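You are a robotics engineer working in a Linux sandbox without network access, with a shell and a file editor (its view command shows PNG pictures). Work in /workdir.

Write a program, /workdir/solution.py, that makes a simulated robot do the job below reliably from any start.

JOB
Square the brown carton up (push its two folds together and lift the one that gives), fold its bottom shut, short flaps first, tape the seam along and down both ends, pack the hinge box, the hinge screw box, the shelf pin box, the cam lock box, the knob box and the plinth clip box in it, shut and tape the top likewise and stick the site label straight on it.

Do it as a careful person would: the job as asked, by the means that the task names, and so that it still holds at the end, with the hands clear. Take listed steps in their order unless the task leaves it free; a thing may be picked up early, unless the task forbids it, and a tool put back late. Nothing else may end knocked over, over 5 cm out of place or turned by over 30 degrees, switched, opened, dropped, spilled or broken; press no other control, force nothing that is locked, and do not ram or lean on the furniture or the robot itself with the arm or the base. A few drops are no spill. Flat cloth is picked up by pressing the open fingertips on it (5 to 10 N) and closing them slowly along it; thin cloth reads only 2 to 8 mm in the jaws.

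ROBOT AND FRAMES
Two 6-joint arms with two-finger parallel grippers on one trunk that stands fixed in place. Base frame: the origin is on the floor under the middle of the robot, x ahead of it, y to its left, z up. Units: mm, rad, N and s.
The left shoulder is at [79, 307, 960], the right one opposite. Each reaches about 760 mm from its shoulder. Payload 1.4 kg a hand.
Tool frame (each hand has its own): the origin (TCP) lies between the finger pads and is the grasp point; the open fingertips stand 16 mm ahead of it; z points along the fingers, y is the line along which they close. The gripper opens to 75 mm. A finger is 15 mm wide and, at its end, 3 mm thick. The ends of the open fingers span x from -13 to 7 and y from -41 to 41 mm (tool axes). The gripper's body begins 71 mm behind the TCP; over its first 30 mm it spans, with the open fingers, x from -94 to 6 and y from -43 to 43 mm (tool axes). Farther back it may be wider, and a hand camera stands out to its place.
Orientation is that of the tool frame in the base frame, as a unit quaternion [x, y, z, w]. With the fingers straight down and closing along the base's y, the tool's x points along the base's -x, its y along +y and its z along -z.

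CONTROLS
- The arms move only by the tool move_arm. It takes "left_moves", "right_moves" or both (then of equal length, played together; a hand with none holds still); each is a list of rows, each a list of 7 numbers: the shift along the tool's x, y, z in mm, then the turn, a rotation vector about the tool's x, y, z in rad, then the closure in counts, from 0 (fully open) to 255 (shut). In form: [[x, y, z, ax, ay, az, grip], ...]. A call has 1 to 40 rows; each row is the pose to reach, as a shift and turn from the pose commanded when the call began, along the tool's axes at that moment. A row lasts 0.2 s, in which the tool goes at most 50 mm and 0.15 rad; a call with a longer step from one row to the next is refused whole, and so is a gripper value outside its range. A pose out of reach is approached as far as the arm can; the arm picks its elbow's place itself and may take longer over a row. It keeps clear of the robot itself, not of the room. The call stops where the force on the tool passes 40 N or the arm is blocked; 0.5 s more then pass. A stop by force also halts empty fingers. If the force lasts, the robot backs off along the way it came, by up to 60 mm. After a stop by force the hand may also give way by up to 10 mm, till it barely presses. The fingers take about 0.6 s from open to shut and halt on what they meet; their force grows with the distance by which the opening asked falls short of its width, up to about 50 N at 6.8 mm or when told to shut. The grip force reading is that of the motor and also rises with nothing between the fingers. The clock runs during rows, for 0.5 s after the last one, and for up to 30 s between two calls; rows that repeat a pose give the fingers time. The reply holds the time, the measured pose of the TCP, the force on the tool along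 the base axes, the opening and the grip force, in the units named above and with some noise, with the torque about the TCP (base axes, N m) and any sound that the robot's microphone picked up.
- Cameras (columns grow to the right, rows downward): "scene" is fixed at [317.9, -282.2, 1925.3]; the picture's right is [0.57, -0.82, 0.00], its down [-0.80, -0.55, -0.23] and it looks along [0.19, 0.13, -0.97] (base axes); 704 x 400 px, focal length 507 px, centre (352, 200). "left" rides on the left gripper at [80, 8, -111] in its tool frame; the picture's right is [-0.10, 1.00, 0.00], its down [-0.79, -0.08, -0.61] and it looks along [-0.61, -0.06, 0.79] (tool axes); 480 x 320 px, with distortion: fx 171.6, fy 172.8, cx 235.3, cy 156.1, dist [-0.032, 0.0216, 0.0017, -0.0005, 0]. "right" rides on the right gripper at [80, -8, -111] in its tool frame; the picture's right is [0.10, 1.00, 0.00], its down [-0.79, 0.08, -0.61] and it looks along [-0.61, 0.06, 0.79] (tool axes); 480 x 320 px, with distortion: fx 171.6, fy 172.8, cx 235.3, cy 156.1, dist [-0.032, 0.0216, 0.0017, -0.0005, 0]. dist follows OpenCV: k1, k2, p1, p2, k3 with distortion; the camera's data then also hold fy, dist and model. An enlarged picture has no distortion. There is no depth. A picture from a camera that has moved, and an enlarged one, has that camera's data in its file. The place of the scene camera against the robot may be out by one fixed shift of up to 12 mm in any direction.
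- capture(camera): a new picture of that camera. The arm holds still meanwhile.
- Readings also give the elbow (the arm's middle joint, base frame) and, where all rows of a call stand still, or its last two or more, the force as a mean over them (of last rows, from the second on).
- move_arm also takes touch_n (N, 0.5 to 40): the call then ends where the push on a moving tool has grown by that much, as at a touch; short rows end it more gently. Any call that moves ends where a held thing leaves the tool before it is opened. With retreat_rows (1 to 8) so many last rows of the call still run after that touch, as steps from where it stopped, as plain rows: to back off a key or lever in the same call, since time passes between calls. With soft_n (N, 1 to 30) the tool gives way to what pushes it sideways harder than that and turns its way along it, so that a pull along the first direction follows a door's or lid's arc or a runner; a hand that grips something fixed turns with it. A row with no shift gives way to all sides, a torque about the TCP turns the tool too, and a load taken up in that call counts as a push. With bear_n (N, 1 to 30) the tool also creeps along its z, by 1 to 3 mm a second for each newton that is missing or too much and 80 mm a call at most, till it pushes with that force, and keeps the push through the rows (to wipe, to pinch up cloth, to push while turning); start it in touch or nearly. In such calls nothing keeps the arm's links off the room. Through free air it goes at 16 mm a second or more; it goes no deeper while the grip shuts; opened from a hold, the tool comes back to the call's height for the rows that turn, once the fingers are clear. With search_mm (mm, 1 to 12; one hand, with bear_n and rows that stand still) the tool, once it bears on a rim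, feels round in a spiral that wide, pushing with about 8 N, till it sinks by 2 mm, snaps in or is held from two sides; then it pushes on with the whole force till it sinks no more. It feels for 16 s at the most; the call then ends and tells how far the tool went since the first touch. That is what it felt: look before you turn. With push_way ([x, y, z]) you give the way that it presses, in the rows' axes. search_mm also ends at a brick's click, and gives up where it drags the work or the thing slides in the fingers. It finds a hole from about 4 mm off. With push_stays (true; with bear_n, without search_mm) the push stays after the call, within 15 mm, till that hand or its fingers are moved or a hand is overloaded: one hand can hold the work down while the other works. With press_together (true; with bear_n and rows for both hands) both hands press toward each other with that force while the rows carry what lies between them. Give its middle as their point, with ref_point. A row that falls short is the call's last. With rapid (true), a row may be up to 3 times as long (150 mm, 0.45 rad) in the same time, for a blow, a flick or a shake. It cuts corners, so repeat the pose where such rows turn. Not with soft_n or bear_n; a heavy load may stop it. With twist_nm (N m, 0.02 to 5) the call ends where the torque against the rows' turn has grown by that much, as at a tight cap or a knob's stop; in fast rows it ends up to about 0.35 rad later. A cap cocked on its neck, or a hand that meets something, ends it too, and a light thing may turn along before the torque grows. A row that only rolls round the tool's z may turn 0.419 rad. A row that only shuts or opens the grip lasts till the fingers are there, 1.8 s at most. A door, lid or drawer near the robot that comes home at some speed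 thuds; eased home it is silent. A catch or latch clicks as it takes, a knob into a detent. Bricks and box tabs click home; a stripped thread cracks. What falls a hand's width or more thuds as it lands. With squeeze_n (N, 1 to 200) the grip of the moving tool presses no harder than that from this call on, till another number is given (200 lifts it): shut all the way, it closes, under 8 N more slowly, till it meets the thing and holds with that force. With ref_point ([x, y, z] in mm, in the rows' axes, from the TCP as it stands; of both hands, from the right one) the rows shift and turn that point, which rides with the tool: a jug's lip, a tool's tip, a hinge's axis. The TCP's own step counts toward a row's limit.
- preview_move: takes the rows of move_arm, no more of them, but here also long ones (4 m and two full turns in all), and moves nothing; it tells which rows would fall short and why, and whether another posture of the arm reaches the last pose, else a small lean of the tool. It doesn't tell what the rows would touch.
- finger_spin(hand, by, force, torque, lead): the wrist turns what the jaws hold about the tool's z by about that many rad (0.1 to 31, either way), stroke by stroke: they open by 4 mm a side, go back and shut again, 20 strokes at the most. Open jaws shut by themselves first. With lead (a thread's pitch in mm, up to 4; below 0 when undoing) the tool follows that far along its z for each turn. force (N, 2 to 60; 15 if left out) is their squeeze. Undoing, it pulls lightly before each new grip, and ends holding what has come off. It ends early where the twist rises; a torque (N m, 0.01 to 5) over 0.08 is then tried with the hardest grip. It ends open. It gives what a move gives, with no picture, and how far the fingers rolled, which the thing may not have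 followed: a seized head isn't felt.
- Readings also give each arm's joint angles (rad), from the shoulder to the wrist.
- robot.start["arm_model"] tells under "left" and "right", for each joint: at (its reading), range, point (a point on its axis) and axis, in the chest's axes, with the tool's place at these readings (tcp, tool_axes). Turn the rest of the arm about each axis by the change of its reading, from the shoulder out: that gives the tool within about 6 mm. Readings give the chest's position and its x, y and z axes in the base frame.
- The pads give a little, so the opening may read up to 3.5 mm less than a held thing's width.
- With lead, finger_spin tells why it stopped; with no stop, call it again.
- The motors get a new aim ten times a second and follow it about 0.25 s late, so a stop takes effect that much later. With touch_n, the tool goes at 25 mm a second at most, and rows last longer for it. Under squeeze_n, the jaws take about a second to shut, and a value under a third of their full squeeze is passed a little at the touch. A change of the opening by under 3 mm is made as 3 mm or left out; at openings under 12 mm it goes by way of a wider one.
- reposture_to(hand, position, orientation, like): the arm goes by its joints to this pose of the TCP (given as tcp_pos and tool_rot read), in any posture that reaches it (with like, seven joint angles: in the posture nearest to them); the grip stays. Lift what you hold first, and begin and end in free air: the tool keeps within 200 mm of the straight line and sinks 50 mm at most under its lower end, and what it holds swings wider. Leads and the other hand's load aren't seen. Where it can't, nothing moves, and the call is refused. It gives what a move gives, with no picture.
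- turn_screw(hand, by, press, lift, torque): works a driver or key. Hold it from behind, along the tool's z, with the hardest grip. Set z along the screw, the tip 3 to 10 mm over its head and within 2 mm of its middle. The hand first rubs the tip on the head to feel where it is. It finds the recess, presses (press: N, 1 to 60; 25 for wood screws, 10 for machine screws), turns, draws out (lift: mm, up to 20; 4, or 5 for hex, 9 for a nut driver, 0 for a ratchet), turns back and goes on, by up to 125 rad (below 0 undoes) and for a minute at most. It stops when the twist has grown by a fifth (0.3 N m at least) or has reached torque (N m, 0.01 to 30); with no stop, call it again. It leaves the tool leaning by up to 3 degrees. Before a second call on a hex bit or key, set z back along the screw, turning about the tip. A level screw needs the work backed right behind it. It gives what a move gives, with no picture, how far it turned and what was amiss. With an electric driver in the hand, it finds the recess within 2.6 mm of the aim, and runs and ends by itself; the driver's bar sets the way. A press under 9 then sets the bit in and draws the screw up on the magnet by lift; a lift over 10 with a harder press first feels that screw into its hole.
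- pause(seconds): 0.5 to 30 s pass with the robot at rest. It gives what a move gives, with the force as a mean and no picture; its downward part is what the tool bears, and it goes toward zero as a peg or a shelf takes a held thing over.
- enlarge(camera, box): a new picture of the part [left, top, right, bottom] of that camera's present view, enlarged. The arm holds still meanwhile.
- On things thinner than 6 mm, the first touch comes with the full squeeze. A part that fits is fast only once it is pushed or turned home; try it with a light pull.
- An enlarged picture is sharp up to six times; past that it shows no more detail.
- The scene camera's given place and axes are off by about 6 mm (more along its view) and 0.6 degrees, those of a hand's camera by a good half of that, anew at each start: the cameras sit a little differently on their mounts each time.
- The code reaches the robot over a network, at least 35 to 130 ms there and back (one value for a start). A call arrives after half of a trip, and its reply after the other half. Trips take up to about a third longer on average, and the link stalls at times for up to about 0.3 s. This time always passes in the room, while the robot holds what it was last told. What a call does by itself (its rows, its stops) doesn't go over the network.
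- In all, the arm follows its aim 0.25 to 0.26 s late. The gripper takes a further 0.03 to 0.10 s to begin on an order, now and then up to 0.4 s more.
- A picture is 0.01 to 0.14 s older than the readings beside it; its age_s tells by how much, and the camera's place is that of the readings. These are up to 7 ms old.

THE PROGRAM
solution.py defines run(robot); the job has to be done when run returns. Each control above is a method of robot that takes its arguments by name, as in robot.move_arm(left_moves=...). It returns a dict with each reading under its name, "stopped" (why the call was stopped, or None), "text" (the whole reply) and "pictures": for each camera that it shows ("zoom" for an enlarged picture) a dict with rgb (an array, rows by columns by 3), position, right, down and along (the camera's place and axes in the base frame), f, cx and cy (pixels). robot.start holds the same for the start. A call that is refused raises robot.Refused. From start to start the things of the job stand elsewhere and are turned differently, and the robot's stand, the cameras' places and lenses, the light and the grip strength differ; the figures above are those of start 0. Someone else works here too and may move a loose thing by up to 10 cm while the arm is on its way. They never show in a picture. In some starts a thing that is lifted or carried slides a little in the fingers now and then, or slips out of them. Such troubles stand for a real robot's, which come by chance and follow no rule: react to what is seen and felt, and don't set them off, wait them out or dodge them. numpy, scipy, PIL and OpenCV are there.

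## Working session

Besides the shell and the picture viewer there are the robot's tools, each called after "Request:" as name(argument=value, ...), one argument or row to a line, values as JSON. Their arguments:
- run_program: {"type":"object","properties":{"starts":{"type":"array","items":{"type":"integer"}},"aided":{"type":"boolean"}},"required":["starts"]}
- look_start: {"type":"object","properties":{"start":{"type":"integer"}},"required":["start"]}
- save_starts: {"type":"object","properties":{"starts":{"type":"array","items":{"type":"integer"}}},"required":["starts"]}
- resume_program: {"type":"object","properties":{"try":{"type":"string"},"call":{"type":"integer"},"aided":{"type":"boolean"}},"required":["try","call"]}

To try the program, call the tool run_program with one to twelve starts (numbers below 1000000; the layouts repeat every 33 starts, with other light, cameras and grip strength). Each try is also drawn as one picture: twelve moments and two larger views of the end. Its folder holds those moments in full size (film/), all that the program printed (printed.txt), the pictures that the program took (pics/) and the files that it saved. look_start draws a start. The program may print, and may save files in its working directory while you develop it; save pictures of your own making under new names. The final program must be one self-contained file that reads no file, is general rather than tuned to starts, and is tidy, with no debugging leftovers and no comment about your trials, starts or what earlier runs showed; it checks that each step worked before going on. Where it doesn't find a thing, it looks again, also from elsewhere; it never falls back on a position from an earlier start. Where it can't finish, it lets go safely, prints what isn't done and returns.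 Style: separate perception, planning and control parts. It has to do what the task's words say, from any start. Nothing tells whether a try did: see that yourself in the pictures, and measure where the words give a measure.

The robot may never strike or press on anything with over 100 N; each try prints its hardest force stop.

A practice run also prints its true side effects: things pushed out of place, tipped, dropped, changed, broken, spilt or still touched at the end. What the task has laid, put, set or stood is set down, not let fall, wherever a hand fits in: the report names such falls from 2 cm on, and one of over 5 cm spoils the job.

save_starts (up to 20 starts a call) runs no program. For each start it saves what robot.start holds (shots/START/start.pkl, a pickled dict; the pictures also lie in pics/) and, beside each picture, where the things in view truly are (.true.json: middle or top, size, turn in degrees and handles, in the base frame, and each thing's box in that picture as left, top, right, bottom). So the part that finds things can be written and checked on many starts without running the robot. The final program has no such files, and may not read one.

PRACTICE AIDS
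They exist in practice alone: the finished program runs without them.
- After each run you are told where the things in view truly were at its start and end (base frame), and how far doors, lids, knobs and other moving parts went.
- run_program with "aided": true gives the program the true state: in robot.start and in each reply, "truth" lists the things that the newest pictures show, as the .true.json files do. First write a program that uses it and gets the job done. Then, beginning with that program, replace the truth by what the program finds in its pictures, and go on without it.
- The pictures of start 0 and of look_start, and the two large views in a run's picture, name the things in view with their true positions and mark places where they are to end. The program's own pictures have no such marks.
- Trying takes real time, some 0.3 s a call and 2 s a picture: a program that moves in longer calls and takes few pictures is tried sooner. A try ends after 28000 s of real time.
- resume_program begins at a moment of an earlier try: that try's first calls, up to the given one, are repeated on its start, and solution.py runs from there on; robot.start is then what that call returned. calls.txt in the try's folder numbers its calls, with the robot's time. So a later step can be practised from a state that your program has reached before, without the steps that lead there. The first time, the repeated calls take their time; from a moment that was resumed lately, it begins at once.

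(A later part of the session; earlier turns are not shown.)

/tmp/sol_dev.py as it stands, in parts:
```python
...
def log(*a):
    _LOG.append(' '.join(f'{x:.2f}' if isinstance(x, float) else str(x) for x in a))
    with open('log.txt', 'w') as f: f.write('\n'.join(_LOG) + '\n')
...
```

Request:
run_program(
  starts=[123,124,125,126,127,129,130,131],
  aided=true,
)

```text
start 123: the program ran to its end; ended at 973 s after 616 calls; force stops 0; side effects: none; picture: runs/130_start123/film.png
truly, at the start (base frame, mm): hinge box middle [296.0, 201.0, 758.0], turned -3.0 degrees; brown carton inside top [415.0, -102.0, 828.0], turned -112.0 degrees; hinge screw box middle [258.0, 329.0, 756.0], turned 64.0 degrees; shelf pin box middle [297.0, 63.0, 754.0], turned -98.0 degrees; cam lock box middle [496.0, 270.0, 757.0], turned 22.0 degrees; knob box middle [465.0, 128.0, 759.0], turned 158.0 degrees; plinth clip box middle [387.0, 294.0, 757.0], turned 118.0 degrees; site label middle [567.0, 130.0, 815.0], turned -108.0 degrees; brown carton left bottom flap middle [386.0, -53.0, 749.0], turned to 0.0 degrees (shut 90.0, open 0.0); brown carton front bottom flap middle [369.0, -84.0, 742.0], turned to 0.0 degrees (shut 90.0, open 0.0); brown carton back bottom flap middle [305.0, -241.0, 752.0], turned to 0.0 degrees (shut 90.0, open 0.0); brown carton left wall middle [469.0, -87.0, 749.0], turned to 2.0 degrees (shut 90.0, open 0.0); brown carton back wall middle [391.0, -276.0, 752.0], turned to 178.0 degrees (shut 90.0, open 0.0); label feeder middle [592.0, 122.0, 777.0], turned -108.0 degrees; brown carton left top flap middle [552.0, -121.0, 749.0], turned to 0.0 degrees (shut 90.0, open 0.0); brown carton front top flap middle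 [543.0, -155.0, 742.0], turned to 0.0 degrees (shut 90.0, open 0.0)
truly, at the end (base frame, mm): brown carton middle [550.0, -292.0, 792.0], turned -70.0 degrees; hinge box middle [465.0, -399.0, 765.0], turned -161.0 degrees; brown carton inside top [468.0, -321.0, 748.0], turned -70.0 degrees; hinge screw box middle [529.0, -385.0, 763.0], turned 20.0 degrees; shelf pin box middle [437.0, -326.0, 759.0], turned 23.0 degrees; cam lock box middle [496.0, -313.0, 762.0], turned 22.0 degrees; knob box middle [438.0, -340.0, 799.0], turned -161.0 degrees; plinth clip box middle [501.0, -328.0, 797.0], turned 21.0 degrees; site label middle [433.0, -339.0, 845.0], turned -160.0 degrees; brown carton back wall middle [387.0, -353.0, 792.0], turned to 90.6 degrees (shut 90.0, open 0.0)
truly, parts that move: brown carton left bottom flap turns from 90 (shut) to 0 (open) degrees: 0 at the start, 0 to 163.3 on the way, 89.7 at the end; brown carton front bottom flap turns from 90 (shut) to 0 (open) degrees: 0 at the start, -1.7 to 90.3 on the way, 90 at the end; brown carton back bottom flap turns from 90 (shut) to 0 (open) degrees: 0 at the start, -2.7 to 90.3 on the way, 90 at the end; brown carton left wall turns from 90 (shut) to 0 (open) degrees: 2 at the start, 2 to 135 on the way, 89.4 at the end; brown carton back wall turns from 90 (shut) to 0 (open) degrees: 178 at the start, 45 to 178 on the way, 90.6 at the end; brown carton left top flap turns from 90 (shut) to 0 (open) degrees: 0 at the start, -1.5 to 161 on the way, 89.9 at the end; brown carton front top flap turns from 90 (shut) to 0 (open) degrees: 0 at the start, -2 to 90.3 on the way, 90.2 at the end; brown carton back top flap turns from 90 (shut) to 0 (open) degrees: 0 at the start, 0 to 90.3 on the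 way, 90.2 at the end
The carton is packed, taped and labelled.

start 124: the program ran to its end; ended at 1031 s after 673 calls; force stops 0; side effects: none; picture: runs/130_start124/film.png
truly, at the start (base frame, mm): brown carton middle [494.0, -270.0, 742.0], turned -64.0 degrees; hinge box middle [511.0, 164.0, 758.0], turned -2.0 degrees; brown carton inside top [454.0, -289.0, 828.0], turned -64.0 degrees; hinge screw box middle [430.0, 43.0, 756.0], turned -86.0 degrees; shelf pin box middle [421.0, -82.0, 754.0], turned -172.0 degrees; cam lock box middle [696.0, 132.0, 757.0], turned -70.0 degrees; knob box middle [533.0, 63.0, 759.0], turned -69.0 degrees; plinth clip box middle [562.0, -29.0, 757.0], turned -83.0 degrees; site label middle [677.0, -7.0, 815.0], turned -117.0 degrees; brown carton left bottom flap middle [398.0, -278.0, 749.0], turned to 0.0 degrees (shut 90.0, open 0.0); brown carton front bottom flap middle [410.0, -311.0, 742.0], turned to 0.0 degrees (shut 90.0, open 0.0); brown carton left wall middle [479.0, -238.0, 749.0], turned to 2.0 degrees (shut 90.0, open 0.0); brown carton left top flap middle [560.0, -199.0, 749.0], turned to 0.0 degrees (shut 90.0, open 0.0); brown carton back bottom flap middle [485.0, -464.0, 752.0], turned to 0.0 degrees (shut 90.0, open 0.0); brown carton front top flap middle [579.0, -229.0, 742.0], turned to 0.0 degrees (shut 90.0, open 0.0); brown carton back wall middle [569.0, -422.0, 752.0], turned to 178.0 degrees (shut 90.0, open 0.0)
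truly, at the end (base frame, mm): brown carton middle [544.0, -271.0, 792.0], turned -66.0 degrees; hinge box middle [465.0, -380.0, 765.0], turned -157.0 degrees; hinge screw box middle [528.0, -360.0, 763.0], turned -157.0 degrees; shelf pin box middle [438.0, -313.0, 759.0], turned -153.0 degrees; knob box middle [490.0, -295.0, 764.0], turned -155.0 degrees; plinth clip box middle [438.0, -325.0, 797.0], turned -156.0 degrees; site label middle [432.0, -326.0, 845.0], turned -156.0 degrees; brown carton back wall middle [386.0, -344.0, 792.0], turned to 90.6 degrees (shut 90.0, open 0.0)
truly, parts that move: brown carton left bottom flap turns from 90 (shut) to 0 (open) degrees: 0 at the start, 0 to 165.5 on the way, 89.7 at the end; brown carton front bottom flap turns from 90 (shut) to 0 (open) degrees: 0 at the start, -1.5 to 90.3 on the way, 90 at the end; brown carton left wall turns from 90 (shut) to 0 (open) degrees: 2 at the start, 2 to 135 on the way, 89.4 at the end; brown carton left top flap turns from 90 (shut) to 0 (open) degrees: 0 at the start, -1.4 to 164 on the way, 89.9 at the end; brown carton back bottom flap turns from 90 (shut) to 0 (open) degrees: 0 at the start, -4.4 to 90.3 on the way, 90 at the end; brown carton front top flap turns from 90 (shut) to 0 (open) degrees: 0 at the start, -1.8 to 90.3 on the way, 90.2 at the end; brown carton back wall turns from 90 (shut) to 0 (open) degrees: 178 at the start, 45 to 178 on the way, 90.6 at the end; brown carton back top flap turns from 90 (shut) to 0 (open) degrees: 0 at the start, -0.1 to 90.3 on the way, 90.2 at the end
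Trying again, since stopped in row 6 (right hand): the held thing left the tool; the commanded pose is now the measured one.
The carton is packed, taped and labelled.

start 125: the program ran to its end; ended at 1058 s after 693 calls; force stops 1, the hardest at 40 N; side effects: none; picture: runs/130_start125/film.png
truly, at the start (base frame, mm): brown carton middle [488.0, -120.0, 742.0], turned -87.0 degrees; hinge box middle [365.0, 301.0, 758.0], turned 24.0 degrees; brown carton inside top [443.0, -123.0, 828.0], turned -87.0 degrees; hinge screw box middle [362.0, 57.0, 756.0], turned -61.0 degrees; shelf pin box middle [480.0, 316.0, 754.0], turned 172.0 degrees; cam lock box middle [469.0, 68.0, 757.0], turned -58.0 degrees; knob box middle [388.0, 168.0, 759.0], turned -79.0 degrees; plinth clip box middle [632.0, 281.0, 757.0], turned -151.0 degrees; site label middle [644.0, 118.0, 815.0], turned -85.0 degrees; brown carton left bottom flap middle [396.0, -90.0, 749.0], turned to 0.0 degrees (shut 90.0, open 0.0); brown carton front bottom flap middle [394.0, -126.0, 742.0], turned to 0.0 degrees (shut 90.0, open 0.0); brown carton left wall middle [486.0, -85.0, 749.0], turned to 2.0 degrees (shut 90.0, open 0.0); brown carton back bottom flap middle [403.0, -295.0, 752.0], turned to 0.0 degrees (shut 90.0, open 0.0); label feeder middle [670.0, 121.0, 777.0], turned -85.0 degrees; brown carton back wall middle [497.0, -290.0, 752.0], turned to 178.0 degrees (shut 90.0, open 0.0); brown carton left top flap middle [576.0, -80.0, 749.0], turned to 0.0 degrees (shut 90.0, open 0.0)
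truly, at the end (base frame, mm): brown carton middle [545.0, -253.0, 792.0], turned -68.0 degrees; hinge box middle [462.0, -361.0, 765.0], turned 22.0 degrees; brown carton inside top [464.0, -286.0, 748.0], turned -68.0 degrees; hinge screw box middle [526.0, -343.0, 763.0], turned -158.0 degrees; shelf pin box middle [437.0, -291.0, 759.0], turned 26.0 degrees; cam lock box middle [492.0, -274.0, 762.0], turned -157.0 degrees; knob box middle [437.0, -306.0, 799.0], turned -158.0 degrees; plinth clip box middle [497.0, -289.0, 797.0], turned -157.0 degrees; site label middle [428.0, -304.0, 845.0], turned -159.0 degrees
truly, parts that move: brown carton left bottom flap turns from 90 (shut) to 0 (open) degrees: 0 at the start, 0 to 164.2 on the way, 89.7 at the end; brown carton front bottom flap turns from 90 (shut) to 0 (open) degrees: 0 at the start, -1.4 to 90.3 on the way, 90 at the end; brown carton left wall turns from 90 (shut) to 0 (open) degrees: 2 at the start, 2 to 135 on the way, 89.6 at the end; brown carton back bottom flap turns from 90 (shut) to 0 (open) degrees: 0 at the start, -1.5 to 90.3 on the way, 90 at the end; brown carton back wall turns from 90 (shut) to 0 (open) degrees: 178 at the start, 45 to 178 on the way, 90.4 at the end; brown carton left top flap turns from 90 (shut) to 0 (open) degrees: 0 at the start, -1.5 to 164.2 on the way, 90 at the end; brown carton front top flap turns from 90 (shut) to 0 (open) degrees: 0 at the start, -2.5 to 90.3 on the way, 90.2 at the end; brown carton back top flap turns from 90 (shut) to 0 (open) degrees: 0 at the start, -1.1 to 90.3 on the way, 90.2 at the end
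Trying again, since stopped in row 7 (right hand): the force on the tool passed its limit at 40 N (the readings are from after the stop); the commanded pose is now the measured one.
Trying again, since the carton is not where it was.
Trying again, since stopped in row 6 (left hand): the held thing left the tool; the commanded pose is now the measured one.
The carton is packed, taped and labelled.

start 126: the program ran to its end; ended at 991 s after 607 calls; force stops 0; side effects: none; picture: runs/130_start126/film.png
truly, at the start (base frame, mm): hinge box middle [363.0, 156.0, 758.0], turned 136.0 degrees; brown carton inside top [439.0, -245.0, 828.0], turned -92.0 degrees; hinge screw box middle [365.0, 52.0, 756.0], turned 8.0 degrees; shelf pin box middle [486.0, 68.0, 754.0], turned 34.0 degrees; cam lock box middle [478.0, 202.0, 757.0], turned -32.0 degrees; knob box middle [535.0, -37.0, 759.0], turned -118.0 degrees; plinth clip box middle [409.0, -49.0, 757.0], turned 133.0 degrees; site label middle [668.0, 18.0, 815.0], turned -112.0 degrees; brown carton left bottom flap middle [395.0, -208.0, 749.0], turned to 0.0 degrees (shut 90.0, open 0.0); brown carton front bottom flap middle [390.0, -243.0, 742.0], turned to 0.0 degrees (shut 90.0, open 0.0); brown carton left wall middle [485.0, -211.0, 749.0], turned to 2.0 degrees (shut 90.0, open 0.0); brown carton back bottom flap middle [383.0, -412.0, 752.0], turned to 0.0 degrees (shut 90.0, open 0.0); brown carton back wall middle [477.0, -416.0, 752.0], turned to 178.0 degrees (shut 90.0, open 0.0); brown carton left top flap middle [575.0, -215.0, 749.0], turned to 0.0 degrees (shut 90.0, open 0.0); brown carton front top flap middle [577.0, -250.0, 742.0], turned to 0.0 degrees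 (shut 90.0, open 0.0); brown carton back top flap middle [570.0, -420.0, 752.0], turned to 0.0 degrees (shut 90.0, open 0.0)
truly, at the end (base frame, mm): hinge box middle [478.0, -392.0, 765.0], turned 22.0 degrees; brown carton inside top [478.0, -318.0, 748.0], turned -66.0 degrees; hinge screw box middle [541.0, -373.0, 763.0], turned -157.0 degrees; shelf pin box middle [451.0, -324.0, 759.0], turned 26.0 degrees; cam lock box middle [506.0, -305.0, 762.0], turned -155.0 degrees; knob box middle [452.0, -339.0, 799.0], turned -157.0 degrees; plinth clip box middle [511.0, -320.0, 797.0], turned 26.0 degrees; site label middle [447.0, -337.0, 845.0], turned -156.0 degrees
truly, parts that move: brown carton left bottom flap turns from 90 (shut) to 0 (open) degrees: 0 at the start, 0 to 162.2 on the way, 89.7 at the end; brown carton front bottom flap turns from 90 (shut) to 0 (open) degrees: 0 at the start, -1.5 to 90.3 on the way, 90 at the end; brown carton left wall turns from 90 (shut) to 0 (open) degrees: 2 at the start, 2 to 135 on the way, 89.5 at the end; brown carton back bottom flap turns from 90 (shut) to 0 (open) degrees: 0 at the start, -3.8 to 90.3 on the way, 90 at the end; brown carton back wall turns from 90 (shut) to 0 (open) degrees: 178 at the start, 45 to 178 on the way, 90.5 at the end; brown carton left top flap turns from 90 (shut) to 0 (open) degrees: 0 at the start, -1.4 to 161.4 on the way, 89.9 at the end; brown carton front top flap turns from 90 (shut) to 0 (open) degrees: 0 at the start, -1.8 to 90.3 on the way, 90.2 at the end; brown carton back top flap turns from 90 (shut) to 0 (open) degrees: 0 at the start, -0.1 to 90.3 on the way, 90.2 at the end
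The carton is packed, taped and labelled.

start 127: the program ran to its end; ended at 1078 s after 693 calls; force stops 0; side effects: none; picture: runs/130_start127/film.png
truly, at the start (base frame, mm): hinge box middle [290.0, 158.0, 758.0], turned -22.0 degrees; brown carton inside top [350.0, -220.0, 828.0], turned -90.0 degrees; hinge screw box middle [227.0, 48.0, 756.0], turned -4.0 degrees; shelf pin box middle [282.0, -38.0, 754.0], turned -89.0 degrees; cam lock box middle [382.0, 217.0, 757.0], turned 86.0 degrees; knob box middle [392.0, 41.0, 759.0], turned -92.0 degrees; plinth clip box middle [371.0, -59.0, 757.0], turned 106.0 degrees; site label middle [515.0, 25.0, 815.0], turned -90.0 degrees; brown carton left bottom flap middle [305.0, -185.0, 749.0], turned to 0.0 degrees (shut 90.0, open 0.0); brown carton left wall middle [395.0, -185.0, 749.0], turned to 2.0 degrees (shut 90.0, open 0.0); brown carton front bottom flap middle [301.0, -220.0, 742.0], turned to 0.0 degrees (shut 90.0, open 0.0); brown carton left top flap middle [485.0, -185.0, 749.0], turned to 0.0 degrees (shut 90.0, open 0.0); brown carton front top flap middle [489.0, -220.0, 742.0], turned to 0.0 degrees (shut 90.0, open 0.0); brown carton back bottom flap middle [301.0, -390.0, 752.0], turned to 0.0 degrees (shut 90.0, open 0.0); brown carton back wall middle [395.0, -390.0, 752.0], turned to 178.0 degrees (shut 90.0, open 0.0); brown carton back top flap middle [489.0, -390.0, 752.0], turned to 0.0 degrees (shut 90.0, open 0.0)
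truly, at the end (base frame, mm): hinge box middle [486.0, -413.0, 765.0], turned -155.0 degrees; brown carton inside top [485.0, -336.0, 748.0], turned -65.0 degrees; hinge screw box middle [516.0, -334.0, 800.0], turned -154.0 degrees; shelf pin box middle [552.0, -401.0, 761.0], turned 26.0 degrees; cam lock box middle [452.0, -344.0, 762.0], turned -154.0 degrees; knob box middle [511.0, -325.0, 764.0], turned -154.0 degrees; plinth clip box middle [458.0, -359.0, 799.0], turned 26.0 degrees; site label middle [451.0, -355.0, 845.0], turned -155.0 degrees
truly, parts that move: brown carton left bottom flap turns from 90 (shut) to 0 (open) degrees: 0 at the start, 0 to 163 on the way, 89.7 at the end; brown carton left wall turns from 90 (shut) to 0 (open) degrees: 2 at the start, 2 to 135 on the way, 89.6 at the end; brown carton front bottom flap turns from 90 (shut) to 0 (open) degrees: 0 at the start, -1.5 to 90.3 on the way, 90 at the end; brown carton left top flap turns from 90 (shut) to 0 (open) degrees: 0 at the start, -1.2 to 161 on the way, 89.9 at the end; brown carton front top flap turns from 90 (shut) to 0 (open) degrees: 0 at the start, -1.6 to 90.3 on the way, 90.2 at the end; brown carton back bottom flap turns from 90 (shut) to 0 (open) degrees: 0 at the start, -3.9 to 90.3 on the way, 90 at the end; brown carton back wall turns from 90 (shut) to 0 (open) degrees: 178 at the start, 45 to 178 on the way, 90.4 at the end; brown carton back top flap turns from 90 (shut) to 0 (open) degrees: 0 at the start, -0.1 to 90.3 on the way, 90.2 at the end
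Trying again, since stopped in row 7 (left hand): the held thing left the tool; the commanded pose is now the measured one.
Trying again, since the knob box did not get down to its place in the carton.
Trying again, since stopped in row 6 (right hand): the held thing left the tool; the commanded pose is now the measured one.
The carton is packed, taped and labelled.

start 129: the program ran to its end; ended at 1038 s after 703 calls; force stops 0; side effects: none; picture: runs/130_start129/film.png
truly, at the start (base frame, mm): hinge box middle [413.0, 225.0, 758.0], turned -53.0 degrees; brown carton inside top [500.0, -170.0, 828.0], turned -90.0 degrees; hinge screw box middle [561.0, 246.0, 756.0], turned 119.0 degrees; shelf pin box middle [435.0, -5.0, 754.0], turned -90.0 degrees; cam lock box middle [510.0, 14.0, 757.0], turned 176.0 degrees; knob box middle [542.0, 91.0, 759.0], turned -92.0 degrees; plinth clip box middle [665.0, 191.0, 757.0], turned -155.0 degrees; site label middle [665.0, 75.0, 815.0], turned -90.0 degrees; brown carton front bottom flap middle [451.0, -170.0, 742.0], turned to 0.0 degrees (shut 90.0, open 0.0); brown carton left bottom flap middle [455.0, -135.0, 749.0], turned to 0.0 degrees (shut 90.0, open 0.0); brown carton back bottom flap middle [451.0, -340.0, 752.0], turned to 0.0 degrees (shut 90.0, open 0.0); brown carton left wall middle [545.0, -135.0, 749.0], turned to 2.0 degrees (shut 90.0, open 0.0); brown carton back wall middle [545.0, -340.0, 752.0], turned to 178.0 degrees (shut 90.0, open 0.0); brown carton left top flap middle [635.0, -135.0, 749.0], turned to 0.0 degrees (shut 90.0, open 0.0); brown carton front top flap middle [639.0, -170.0, 742.0], turned to 0.0 degrees (shut 90.0, open 0.0); brown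 carton back top flap middle [639.0, -340.0, 752.0], turned to 0.0 degrees (shut 90.0, open 0.0)
truly, at the end (base frame, mm): hinge box middle [502.0, -377.0, 765.0], turned -157.0 degrees; brown carton inside top [500.0, -303.0, 748.0], turned -66.0 degrees; shelf pin box middle [476.0, -309.0, 757.0], turned -155.0 degrees; cam lock box middle [531.0, -289.0, 762.0], turned -155.0 degrees; knob box middle [476.0, -323.0, 798.0], turned -157.0 degrees; site label middle [468.0, -320.0, 845.0], turned -157.0 degrees
truly, parts that move: brown carton front bottom flap turns from 90 (shut) to 0 (open) degrees: 0 at the start, -1.4 to 90.3 on the way, 90 at the end; brown carton left bottom flap turns from 90 (shut) to 0 (open) degrees: 0 at the start, 0 to 164.2 on the way, 89.7 at the end; brown carton back bottom flap turns from 90 (shut) to 0 (open) degrees: 0 at the start, -3.3 to 90.3 on the way, 90 at the end; brown carton left wall turns from 90 (shut) to 0 (open) degrees: 2 at the start, 2 to 135 on the way, 89.5 at the end; brown carton back wall turns from 90 (shut) to 0 (open) degrees: 178 at the start, 45 to 178 on the way, 90.5 at the end; brown carton left top flap turns from 90 (shut) to 0 (open) degrees: 0 at the start, -1.9 to 162.8 on the way, 89.9 at the end; brown carton front top flap turns from 90 (shut) to 0 (open) degrees: 0 at the start, -2 to 90.3 on the way, 90.2 at the end; brown carton back top flap turns from 90 (shut) to 0 (open) degrees: 0 at the start, -0.3 to 90.3 on the way, 90.2 at the end
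Trying again, since stopped in row 5 (right hand): the held thing left the tool; the commanded pose is now the measured one.
Trying again, since stopped in row 4 (right hand): the held thing left the tool; the commanded pose is now the measured one.
Trying again, since the hinge screw box is not where it was.
The carton is packed, taped and labelled.

start 130: the program ran to its end; ended at 1011 s after 638 calls; force stops 0; side effects: none; picture: runs/130_start130/film.png
truly, at the start (base frame, mm): brown carton middle [495.0, -244.0, 742.0], turned -95.0 degrees; hinge box middle [494.0, 154.0, 758.0], turned -151.0 degrees; brown carton inside top [450.0, -240.0, 828.0], turned -95.0 degrees; hinge screw box middle [497.0, 56.0, 756.0], turned -88.0 degrees; shelf pin box middle [403.0, -65.0, 754.0], turned -91.0 degrees; cam lock box middle [659.0, 136.0, 757.0], turned 16.0 degrees; knob box middle [403.0, 187.0, 759.0], turned -171.0 degrees; plinth clip box middle [553.0, -60.0, 757.0], turned 39.0 degrees; site label middle [721.0, -49.0, 815.0], turned -81.0 degrees; brown carton left bottom flap middle [408.0, -201.0, 749.0], turned to 0.0 degrees (shut 90.0, open 0.0); brown carton front bottom flap middle [401.0, -236.0, 742.0], turned to 0.0 degrees (shut 90.0, open 0.0); brown carton left wall middle [498.0, -209.0, 749.0], turned to 2.0 degrees (shut 90.0, open 0.0); brown carton back bottom flap middle [386.0, -405.0, 752.0], turned to 0.0 degrees (shut 90.0, open 0.0); brown carton back wall middle [479.0, -413.0, 752.0], turned to 178.0 degrees (shut 90.0, open 0.0); brown carton left top flap middle [587.0, -217.0, 749.0], turned to 0.0 degrees (shut 90.0, open 0.0); brown carton front top flap middle [588.0, -253.0, 742.0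], turned to 0.0 degrees (shut 90.0, open 0.0)
truly, at the end (base frame, mm): brown carton middle [569.0, -303.0, 792.0], turned -68.0 degrees; hinge box middle [546.0, -390.0, 765.0], turned -158.0 degrees; hinge screw box middle [489.0, -415.0, 763.0], turned -158.0 degrees; shelf pin box middle [463.0, -345.0, 757.0], turned -158.0 degrees; knob box middle [455.0, -354.0, 794.0], turned -157.0 degrees; plinth clip box middle [520.0, -339.0, 799.0], turned 22.0 degrees; site label middle [456.0, -358.0, 845.0], turned -158.0 degrees
truly, parts that move: brown carton left bottom flap turns from 90 (shut) to 0 (open) degrees: 0 at the start, 0 to 166.1 on the way, 89.7 at the end; brown carton front bottom flap turns from 90 (shut) to 0 (open) degrees: 0 at the start, -1.5 to 90.3 on the way, 90 at the end; brown carton left wall turns from 90 (shut) to 0 (open) degrees: 2 at the start, 2 to 135 on the way, 89.5 at the end; brown carton back bottom flap turns from 90 (shut) to 0 (open) degrees: 0 at the start, -4.3 to 90.4 on the way, 90 at the end; brown carton back wall turns from 90 (shut) to 0 (open) degrees: 178 at the start, 45 to 178 on the way, 90.5 at the end; brown carton left top flap turns from 90 (shut) to 0 (open) degrees: 0 at the start, -1.5 to 165.5 on the way, 90 at the end; brown carton front top flap turns from 90 (shut) to 0 (open) degrees: 0 at the start, -1.6 to 90.3 on the way, 90.2 at the end; brown carton back top flap turns from 90 (shut) to 0 (open) degrees: 0 at the start, 0 to 90.3 on the way, 90.2 at the end
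Trying again, since the plinth clip box is not where it was.
The carton is packed, taped and labelled.

start 131: the program ran to its end; ended at 1119 s after 678 calls; force stops 0; side effects: none; picture: runs/130_start131/film.png
truly, at the start (base frame, mm): brown carton middle [356.0, -118.0, 742.0], turned -97.0 degrees; hinge box middle [337.0, 229.0, 758.0], turned 131.0 degrees; brown carton inside top [312.0, -113.0, 828.0], turned -97.0 degrees; hinge screw box middle [284.0, 63.0, 756.0], turned 54.0 degrees; shelf pin box middle [356.0, 335.0, 754.0], turned -176.0 degrees; cam lock box middle [454.0, 270.0, 757.0], turned 77.0 degrees; knob box middle [441.0, 162.0, 759.0], turned -76.0 degrees; plinth clip box middle [415.0, 64.0, 757.0], turned -105.0 degrees; site label middle [543.0, 121.0, 815.0], turned -82.0 degrees; brown carton left wall middle [360.0, -83.0, 749.0], turned to 2.0 degrees (shut 90.0, open 0.0); brown carton left bottom flap middle [271.0, -73.0, 749.0], turned to 0.0 degrees (shut 90.0, open 0.0); brown carton front bottom flap middle [263.0, -107.0, 742.0], turned to 0.0 degrees (shut 90.0, open 0.0); brown carton left top flap middle [450.0, -94.0, 749.0], turned to 0.0 degrees (shut 90.0, open 0.0); brown carton front top flap middle [449.0, -129.0, 742.0], turned to 0.0 degrees (shut 90.0, open 0.0); label feeder middle [568.0, 124.0, 777.0], turned -82.0 degrees; brown carton back wall middle [336.0, -287.0, 752.0], turned to 178.0 degrees (shut 90.0, open 0.0)
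truly, at the end (base frame, mm): brown carton middle [582.0, -226.0, 792.0], turned -67.0 degrees; hinge box middle [503.0, -340.0, 765.0], turned 24.0 degrees; brown carton inside top [502.0, -260.0, 748.0], turned -67.0 degrees; hinge screw box middle [562.0, -317.0, 763.0], turned -156.0 degrees; shelf pin box middle [475.0, -269.0, 757.0], turned 25.0 degrees; cam lock box middle [527.0, -250.0, 762.0], turned 25.0 degrees; knob box middle [534.0, -263.0, 799.0], turned -156.0 degrees; plinth clip box middle [473.0, -280.0, 795.0], turned 23.0 degrees; site label middle [468.0, -279.0, 845.0], turned -157.0 degrees
truly, parts that move: brown carton left wall turns from 90 (shut) to 0 (open) degrees: 2 at the start, 2 to 135 on the way, 89.4 at the end; brown carton left bottom flap turns from 90 (shut) to 0 (open) degrees: 0 at the start, 0 to 161.7 on the way, 89.7 at the end; brown carton front bottom flap turns from 90 (shut) to 0 (open) degrees: 0 at the start, -1.3 to 90.3 on the way, 90 at the end; brown carton left top flap turns from 90 (shut) to 0 (open) degrees: 0 at the start, -1.5 to 162.3 on the way, 89.9 at the end; brown carton front top flap turns from 90 (shut) to 0 (open) degrees: 0 at the start, -1.8 to 90.3 on the way, 90.2 at the end; brown carton back wall turns from 90 (shut) to 0 (open) degrees: 178 at the start, 45 to 178 on the way, 90.6 at the end; brown carton back bottom flap turns from 90 (shut) to 0 (open) degrees: 0 at the start, -3.5 to 90.3 on the way, 90 at the end; brown carton back top flap turns from 90 (shut) to 0 (open) degrees: 0 at the start, -0.2 to 90.3 on the way, 90.2 at the end
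The carton is packed, taped and labelled.
```

```bash
cd /workdir/runs; cat > /workdir/tr.sh <<'EOF'
#!/bin/bash
# tr.sh RUN PATTERN BEFORE AFTER
awk '!/ saw /{if(p)print p; p=""; print; next} {p=$0}' /workdir/runs/$1/log.txt | grep -E -B${3:-10} -A${4:-8} "$2" | cut -c1-190
EOF
chmod +x /workdir/tr.sh; /workdir/tr.sh 130_start125 "TROUBLE.*force" 14 14; echo ======; /workdir/tr.sh 130_start127 "TROUBLE.*get down" 14 14; echo; grep -hE "missing" 130_start12[3-6]/log.txt | cut -c1-100; grep -h "down |" 130_start12[3-6]/log.txt | awk 'NR%6==5||NR%6==0'
```

```text
[62]  saw plinth clip box by ssrll [0.52, 0.93] at 629,280/119 moved 1,1/-0.9
== checkpoint 01 call 63 t100 -> square
plan Fork(56) 0.77 Anchor(65 22) 0.95
[68]  saw carton by srl [0.69, 0.95] at 487,-205/3 moved 0,0/0.1 spread 2 flaps 0,0,0,0
   flat 403.67 [ -41.2 -280.8    9. ] [-38.8 122.7  -0. ]
   span 17.05
   !! 81 stopped in row 7 (right hand): the force on the tool passed its limit at 40 N (the readings are from after the stop)
TROUBLE 81 stopped in row 7 (right hand): the force on the tool passed its limit at 40 N (the readings are from after the stop); the commanded pose is now the measured one
    truth: carton 497,-186,742 yaw -86.0 tilt 0, bw 46, lw 134, rw 134
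[88]  saw carton by srl [0.35, 0.74] at 476,-169/-6 moved -10,26/-9.0 spread 90 flaps 0,0,0,1
plan Fork(80) 1.00 Anchor(85 22) 0.86
[95]  saw carton by srl [0.39, 0.98] at 475,-181/-6 moved -1,-12/0.1 spread 84 flaps 0,0,0,1
TROUBLE 95 the carton is not where it was
    truth: carton 481,-170,742 yaw -96.0 tilt 0, bw 97, lw 83, rw 83
[102]  saw carton by srl [0.41, 0.77] at 475,-180/-6 moved -1,-9/0.0 spread 83 flaps 0,0,0,1
plan Fork(80) 1.00 Anchor(85 22) 0.86
[118]  saw carton by srl [0.4, 0.84] at 475,-192/-6 moved 1,7/0.5 spread 93 flaps 0,1,1,-3
    truth: carton 479,-196,742 yaw -95.0 tilt 0, bw 87, lw 93, rw 93
== checkpoint 02 call 119 t195 -> stand_up
plan StandUp(30 70 -90) 0.82
[132]  saw carton by srl [0.15, 0.06, np.float64(1.7)] at 474,-190/-10 moved 0,2/-4.2 spread 98 flaps 1,-3,3,-3
    truth: carton 366,-305,876 yaw -66.0 tilt 90, bw 92, lw 88
======
[382] down | r tip 453,-335,761 lag 3,-1,3 push 0,0,-2 g49.6
   off [ 4.2 -2.7  2.4]
   missing True slot 448,-334,749 -66 ([458.0, -341.0, 763.0], -156.0, 3)
plan BoxGrasp(72 20 0) 1.00
[387]  saw knob box by sl [0.4, 0.63] at 382,41/-2 moved -1,-4/-0.0
[390] lifted | l tip 381,47,822 lag -3,4,-6 push 0,0,1 g45.1
[395]  saw knob box by sl [0.39, 0.59] at 330,25/1 moved 0,-5/0.5
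plan BoxGrasp(84 20 0) 1.00
[400]  saw knob box by srl [0.41, 0.76] at 329,33/0 moved 0,4/0.6
[403] lifted | r tip 329,28,821 lag -1,-2,-8 push 0,0,2 g45.1
plan Stow(7) 1.00
[407]  saw carton by srl [0.19, 0.92] at 477,-330/24 moved -3,4/0.3 spread 92 flaps 3,-2,2,-3
[409] down | r tip 516,-317,782 lag 12,4,15 push 0,-1,-5 g45.1
   off [15.3 -2.4 15.1]
TROUBLE 410 the knob box did not get down to its place in the carton
    truth: carton 565,-300,792 yaw -66.0 tilt 90, bw 91, lw 89, rw 89
[422]  saw knob box by srl [0.41, 0.77] at 329,33/1 moved -1,3/0.0
plan BoxGrasp(84 20 0) 1.00
[427]  saw knob box by srl [0.4, 0.76] at 329,33/1 moved -1,3/0.0
[430] lifted | r tip 329,29,821 lag -1,-2,-7 push 0,0,1 g45.1
plan Stow(7) 1.00
[434]  saw carton by srl [0.2, 0.94] at 477,-330/24 moved 0,0/0.0 spread 92 flaps 3,-2,2,-3
[436] down | r tip 506,-324,771 lag 3,-2,4 push 0,0,-2 g45.1
   off [ 5.1 -4.   4.1]
   missing False slot 503,-321,749 -66 ([512.0, -327.0, 765.0], -156.0, 3)
plan BoxGrasp(84 20 0) 1.00
[442]  saw plinth clip box by srl [0.49, 0.76] at 361,-52/16 moved -2,5/-0.5
[445] lifted | r tip 362,-55,820 lag -2,0,-4 push 0,0,1 g42.9
plan Stow(7) 1.00

   missing False slot 459,-404,749 -69 ([466.0, -401.0, 765.0], -159.0, 0)
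   missing False slot 514,-389,749 -69 ([528.0, -386.0, 763.0], 22.0, 0)
   missing False slot 432,-331,749 -70 ([441.0, -326.0, 760.0], 20.0, 3)
   missing False slot 485,-313,749 -70 ([494.0, -314.0, 763.0], 22.0, 3)
   missing False slot 430,-354,784 -70 ([437.0, -347.0, 799.0], -160.0, 9)
   missing False slot 491,-331,782 -70 ([498.0, -329.0, 797.0], 21.0, 3)
   missing False slot 470,-380,749 -66 ([464.0, -378.0, 765.0], -156.0, 0)
   missing False slot 523,-361,749 -66 ([525.0, -358.0, 763.0], -155.0, 0)
   missing False slot 440,-308,749 -66 ([440.0, -309.0, 760.0], -157.0, 3)
   missing False slot 488,-287,749 -66 ([487.0, -289.0, 765.0], -155.0, 3)
   missing False slot 440,-330,784 -66 ([437.0, -327.0, 797.0], -157.0, 10)
   missing False slot 501,-303,786 -66 ([498.0, -304.0, 800.0], -156.0, 3)
   missing True slot 457,-360,749 -68 ([462.0, -358.0, 765.0], 23.0, 0)
   missing False slot 512,-342,749 -68 ([522.0, -340.0, 763.0], -157.0, 0)
   missing False slot 430,-286,749 -68 ([439.0, -285.0, 760.0], 21.0, 3)
   missing False slot 481,-267,749 -69 ([490.0, -268.0, 763.0], -158.0, 3)
   missing False slot 428,-308,784 -68 ([435.0, -306.0, 799.0], -160.0, 9)
   missing False slot 488,-284,782 -68 ([494.0, -284.0, 797.0], -158.0, 1)
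   missing True slot 477,-395,747 -66 ([480.0, -392.0, 765.0], 24.0, 0)
   missing False slot 530,-376,747 -66 ([540.0, -373.0, 763.0], -155.0, 0)
   missing False slot 446,-323,747 -66 ([456.0, -324.0, 760.0], 24.0, 3)
   missing False slot 497,-302,747 -66 ([506.0, -303.0, 763.0], -155.0, 3)
   missing False slot 445,-346,782 -66 ([451.0, -343.0, 800.0], -156.0, 9)
   missing False slot 504,-319,780 -66 ([510.0, -319.0, 797.0], 24.0, 1)
[402] down | r tip 433,-353,800 lag 0,0,0 push 0,0,-1 g45.1
[429] down | r tip 492,-333,793 lag -1,-2,1 push 0,0,-2 g43.0
[454] down | r tip 443,-329,796 lag 1,0,1 push 0,0,-1 g43.0
[482] down | r tip 501,-304,796 lag -1,-1,0 push 0,0,-1 g49.3
[476] down | r tip 430,-308,799 lag 0,0,0 push 0,0,-1 g45.1
[503] down | r tip 490,-284,793 lag 0,0,2 push 0,0,-2 g43.0
[401] down | r tip 446,-345,797 lag -1,0,0 push 0,0,-1 g45.5
[416] down | r tip 506,-319,792 lag 0,0,2 push 0,0,-2 g43.0
```

```bash
cd /workdir/dev; sed -n '/^class Squarer/,/^class Folder/p' p_skills.py; sed -n 69,90p ../runs/130_start125/calls.txt | tr '\n' ';'
```

```text
class Squarer(Skill):
    """Opens the flat carton into a square tube."""

    def __init__(self, job):
        super().__init__(job)
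        self.height, self.push, self.good_enough = 8.5, 18.0, Planner.GOOD

    def square(self):
        while self.carton.spread < Carton.STILL_FLAT and self.make_room():
            pass
        anchor, fork, _ = self.planner.squaring()
        fork, anchor = self.approach(self.carton, fork, anchor, among_boxes=True)
        self.rig.move(80, left=anchor.landing(), right=fork.entry())
        if self.carton.spread < Carton.STILL_FLAT:
            self.pop(anchor, fork)
        self.overbend(anchor, fork)
        self.look_at_carton(15)
        if self.carton.spread < 82 * DEG:
            raise Trouble("the carton springs back")

    def look_again(self):
        """After a trouble the carton may stand open by any angle."""
        self.carton.doubt = vec(10, 1, 1, 1, 1) * DEG
        self.carton.other_states = [self.carton.opened(spread * DEG, 0) for spread in (2, 20, 40, 65, 90)]
        self.eyes.find(self.carton)
        self.carton.doubt = np.minimum(self.carton.doubt, 2 * DEG)

    def make_room(self):
        """Move the gun and the flat carton if the hands need it; True if the carton should be judged again."""
        gun_place, carton_place = self.planner.making_room(self.good_enough)
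        if gun_place:
            self.job.taper.lay_gun(gun_place)
        if carton_place:
            self.slide(self.carton, *self.planner.sliding(carton_place))
            self.look_at_carton(1, 0.5)
        self.good_enough /= 3
        return carton_place and self.good_enough > 0.04

    def bend(self, anchor, fork, spreads, **state):
        pushes = [max(0.0, fork.force(spread)[0] - 1.5) for spread in spreads]
        self.rig.move(80, settle=2, left=[anchor.at(0, 0, push, 8, **state) for push in pushes],
                      right=[fork.on(spread, shifted=state.get("shifted", 0), down=1) for spread in spreads])

    def pop(self, anchor, fork):
        """Push the two folds together and lift the right one; what is felt sets the next attempt."""
        _, y, z = self.meet_fold(fork)
        self.rig.move(60, left=anchor.at(0, 0, 7, 9), right=fork.at(y, z, 9))
        flat = self.span()
        log('   flat', flat, fork.frame.inv() @ self.right.at @ Fork.PAD_END, fork.frame.inv() @ self.left.at @ TIP_CORNER)  # dev
        if flat > 385:
            self.rig.move(60, settle=5, left=[anchor.at(0, 0, push - 1, 10) for push in (9, self.push)],
                          right=[fork.at(y, z + 24, push, 0.5 - push / 18) for push in (9, self.push)])
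        if self.span() < 380:
            self.height -= 1.5
            raise Trouble("a finger slipped over the fold")
        self.bend(anchor, fork, (20, 28, 36, 45))
        log('   span', flat - self.span())  # dev
        if not 7 < flat - self.span() < 32:
            self.height, self.push = self.height + 0.9, min(self.push + 4, 26)
            raise Trouble("the carton did not open")
        vars(self.carton).update(vars(self.carton.opened(40 * DEG, 0)))

    def span(self):
        return np.linalg.norm(self.right.at @ Fork.PAD_END - self.left.at @ TIP_CORNER)

    def meet_fold(self, fork):
        """Feel for the table, then bring the fingertip against the end of the fold; returns where it is."""
        def tip_after(*points):
            self.rig.move(40, settle=2, right=[fork.at(*point) for point in points])
            return fork.frame.inv() @ self.right.at @ Fork.PAD_END

        wanted = tip_after((-306, 8), (-306, -3, 0, -3))[2] + self.height
        aimed = 2 * wanted - tip_after((-306, wanted), (-297, wanted))[2]
        return tip_after((-280, aimed))

    def overbend(self, anchor, fork):
        """Bend the walls well past square, since they spring back."""
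        spread = max(75.0, self.carton.spread / DEG)
        self.bend(anchor, fork, np.linspace(self.carton.spread / DEG, spread, 5))
        fork = fork.seated(self.right.at, spread)
        vars(self.carton).update(vars(self.carton.opened(88 * DEG, fork.shift)))
        self.rig.move(40, 0.2, left=anchor.shifting(),
                      right=[fork.on(spread, 0.8, share, down=1) for share in (0, 0, 0.8, 1, 1)])
        self.bend(anchor, fork, (90, 100, 108), shifted=1, clear=1)
        fork = fork.seated(self.right.at, 108)
        self.rig.move(150, left=[anchor.at(0, 0, 0, 5, 1, 1), *anchor.leaving()], right=fork.on(108, 0.4, 1, down=6))
        self.rig.move(80, settle=30, right=[fork.on(each, 0.4, 1, down=5) for each in (115, 123, 131, 139)])
        easing = (135, 0), (120, 0), (105, 2), (90, 8), (85, 50)
        self.rig.move(80, right=[fork.on(each, 0, 1, off) for each, off in easing])


class Turner(Skill):
    """Stands the carton up and lays it down."""

    def stand_up(self):
        if not self.carton.lying:
            return
        plan, = self.approach(self.carton, self.planner.standing_up(self.carton), among_boxes=True)
        self.carton.other_states = [self.carton.supposed(lying=False, place=plan.frame.stepped(plan.landing))]
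        self.rig.move(100, right=plan.entry() + plan.hooking())
        self.pinch(self.right, plan.pinch(), plan.hooking()[::-1] + plan.entry()[::-1], 25)
        self.expect(self.carton.supposed(lying=False, place=plan.goal.stepped(plan.landing)))
        self.rig.move(120, settle=3, right=plan.carrying())
        self.rig.move(35, settle=2, right=plan.tipping())
        self.rig.move(80, right=plan.leaving())
        self.look_at_carton(8, 10)
        if self.carton.lying:
            raise Trouble("the carton did not stand up")

    def lay_down(self):
        if self.carton.lying:
            return
        plans = self.approach(self.carton, *self.planner.laying_down(), among_boxes=True)
        self.together(plans, 40, lambda plan: [plan.at(0, 0, off=12), plan.at(0, 0, off=-2), plan.at(0, 0, push=6)])
        self.expect(self.carton.laid_down(plans[0].goal))
        self.together(plans, 100, lambda plan: plan.lifting(6))
        st('hang'); peek()  # dev
        self.together(plans, 80, lambda plan: plan.lowering(6))
        self.together(plans, 80, lambda plan: [plan.at(1, 90), plan.at(1, 90, off=40)])
        self.look_at_carton(2, 5)
        if not self.carton.lying:
            raise Trouble("the carton did not lie down")

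    def expect(self, state):
        """The carton should get into this state, but it may stay as it is."""
        vars(self.carton).update(vars(state), other_states=(self.carton.supposed(),))

    def straighten(self):
        """Draw the standing carton back to its work place if it has strayed from there."""
        drag = self.planner.dragging()
        if drag and drag.ease > 0.2:
            drag, = self.approach(self.carton, drag)
            hand, goal = self.rig.hands[drag.side], drag.at(1, 0, SHUT).pose
            self.rig.move(100, **{hand.side: drag.at(0, 0, 45)})
            self.pinch(hand, drag.at(0, 0, SHUT), drag.outline()[:1])
            self.rig.move(40, 0.2, settle=2, **{hand.side: goal})
            self.rig.move(40, 0.2, settle=2, **{hand.side: goal @ hand.at.inv() @ goal})
            self.carton.place = drag.goal @ drag.frame.inv() @ self.carton.place
            self.rig.move(120, **{hand.side: [goal, 45.0, 45.0, drag.outline()[-1]]})
            self.look_at_carton(3, 5)


class Folder(Skill):
69 112.5 s enlarge;70 115.1 s move_arm;71 117.1 s move_arm;72 119.1 s move_arm;73 120.7 s move_arm;74 122.2 s move_arm;75 125.4 s move_arm;76 127.6 s move_arm;77 130.0 s move_arm;78 136.8 s move_arm;79 139.0 s move_arm;80 141.6 s move_arm;81 143.4 s move_arm;82 143.5 s enlarge;83 144.3 s move_arm;84 146.1 s move_arm;85 147.8 s move_arm;86 147.9 s enlarge;87 148.0 s enlarge;88 148.1 s enlarge;89 153.1 s move_arm;90 153.8 s reposture_to;
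```

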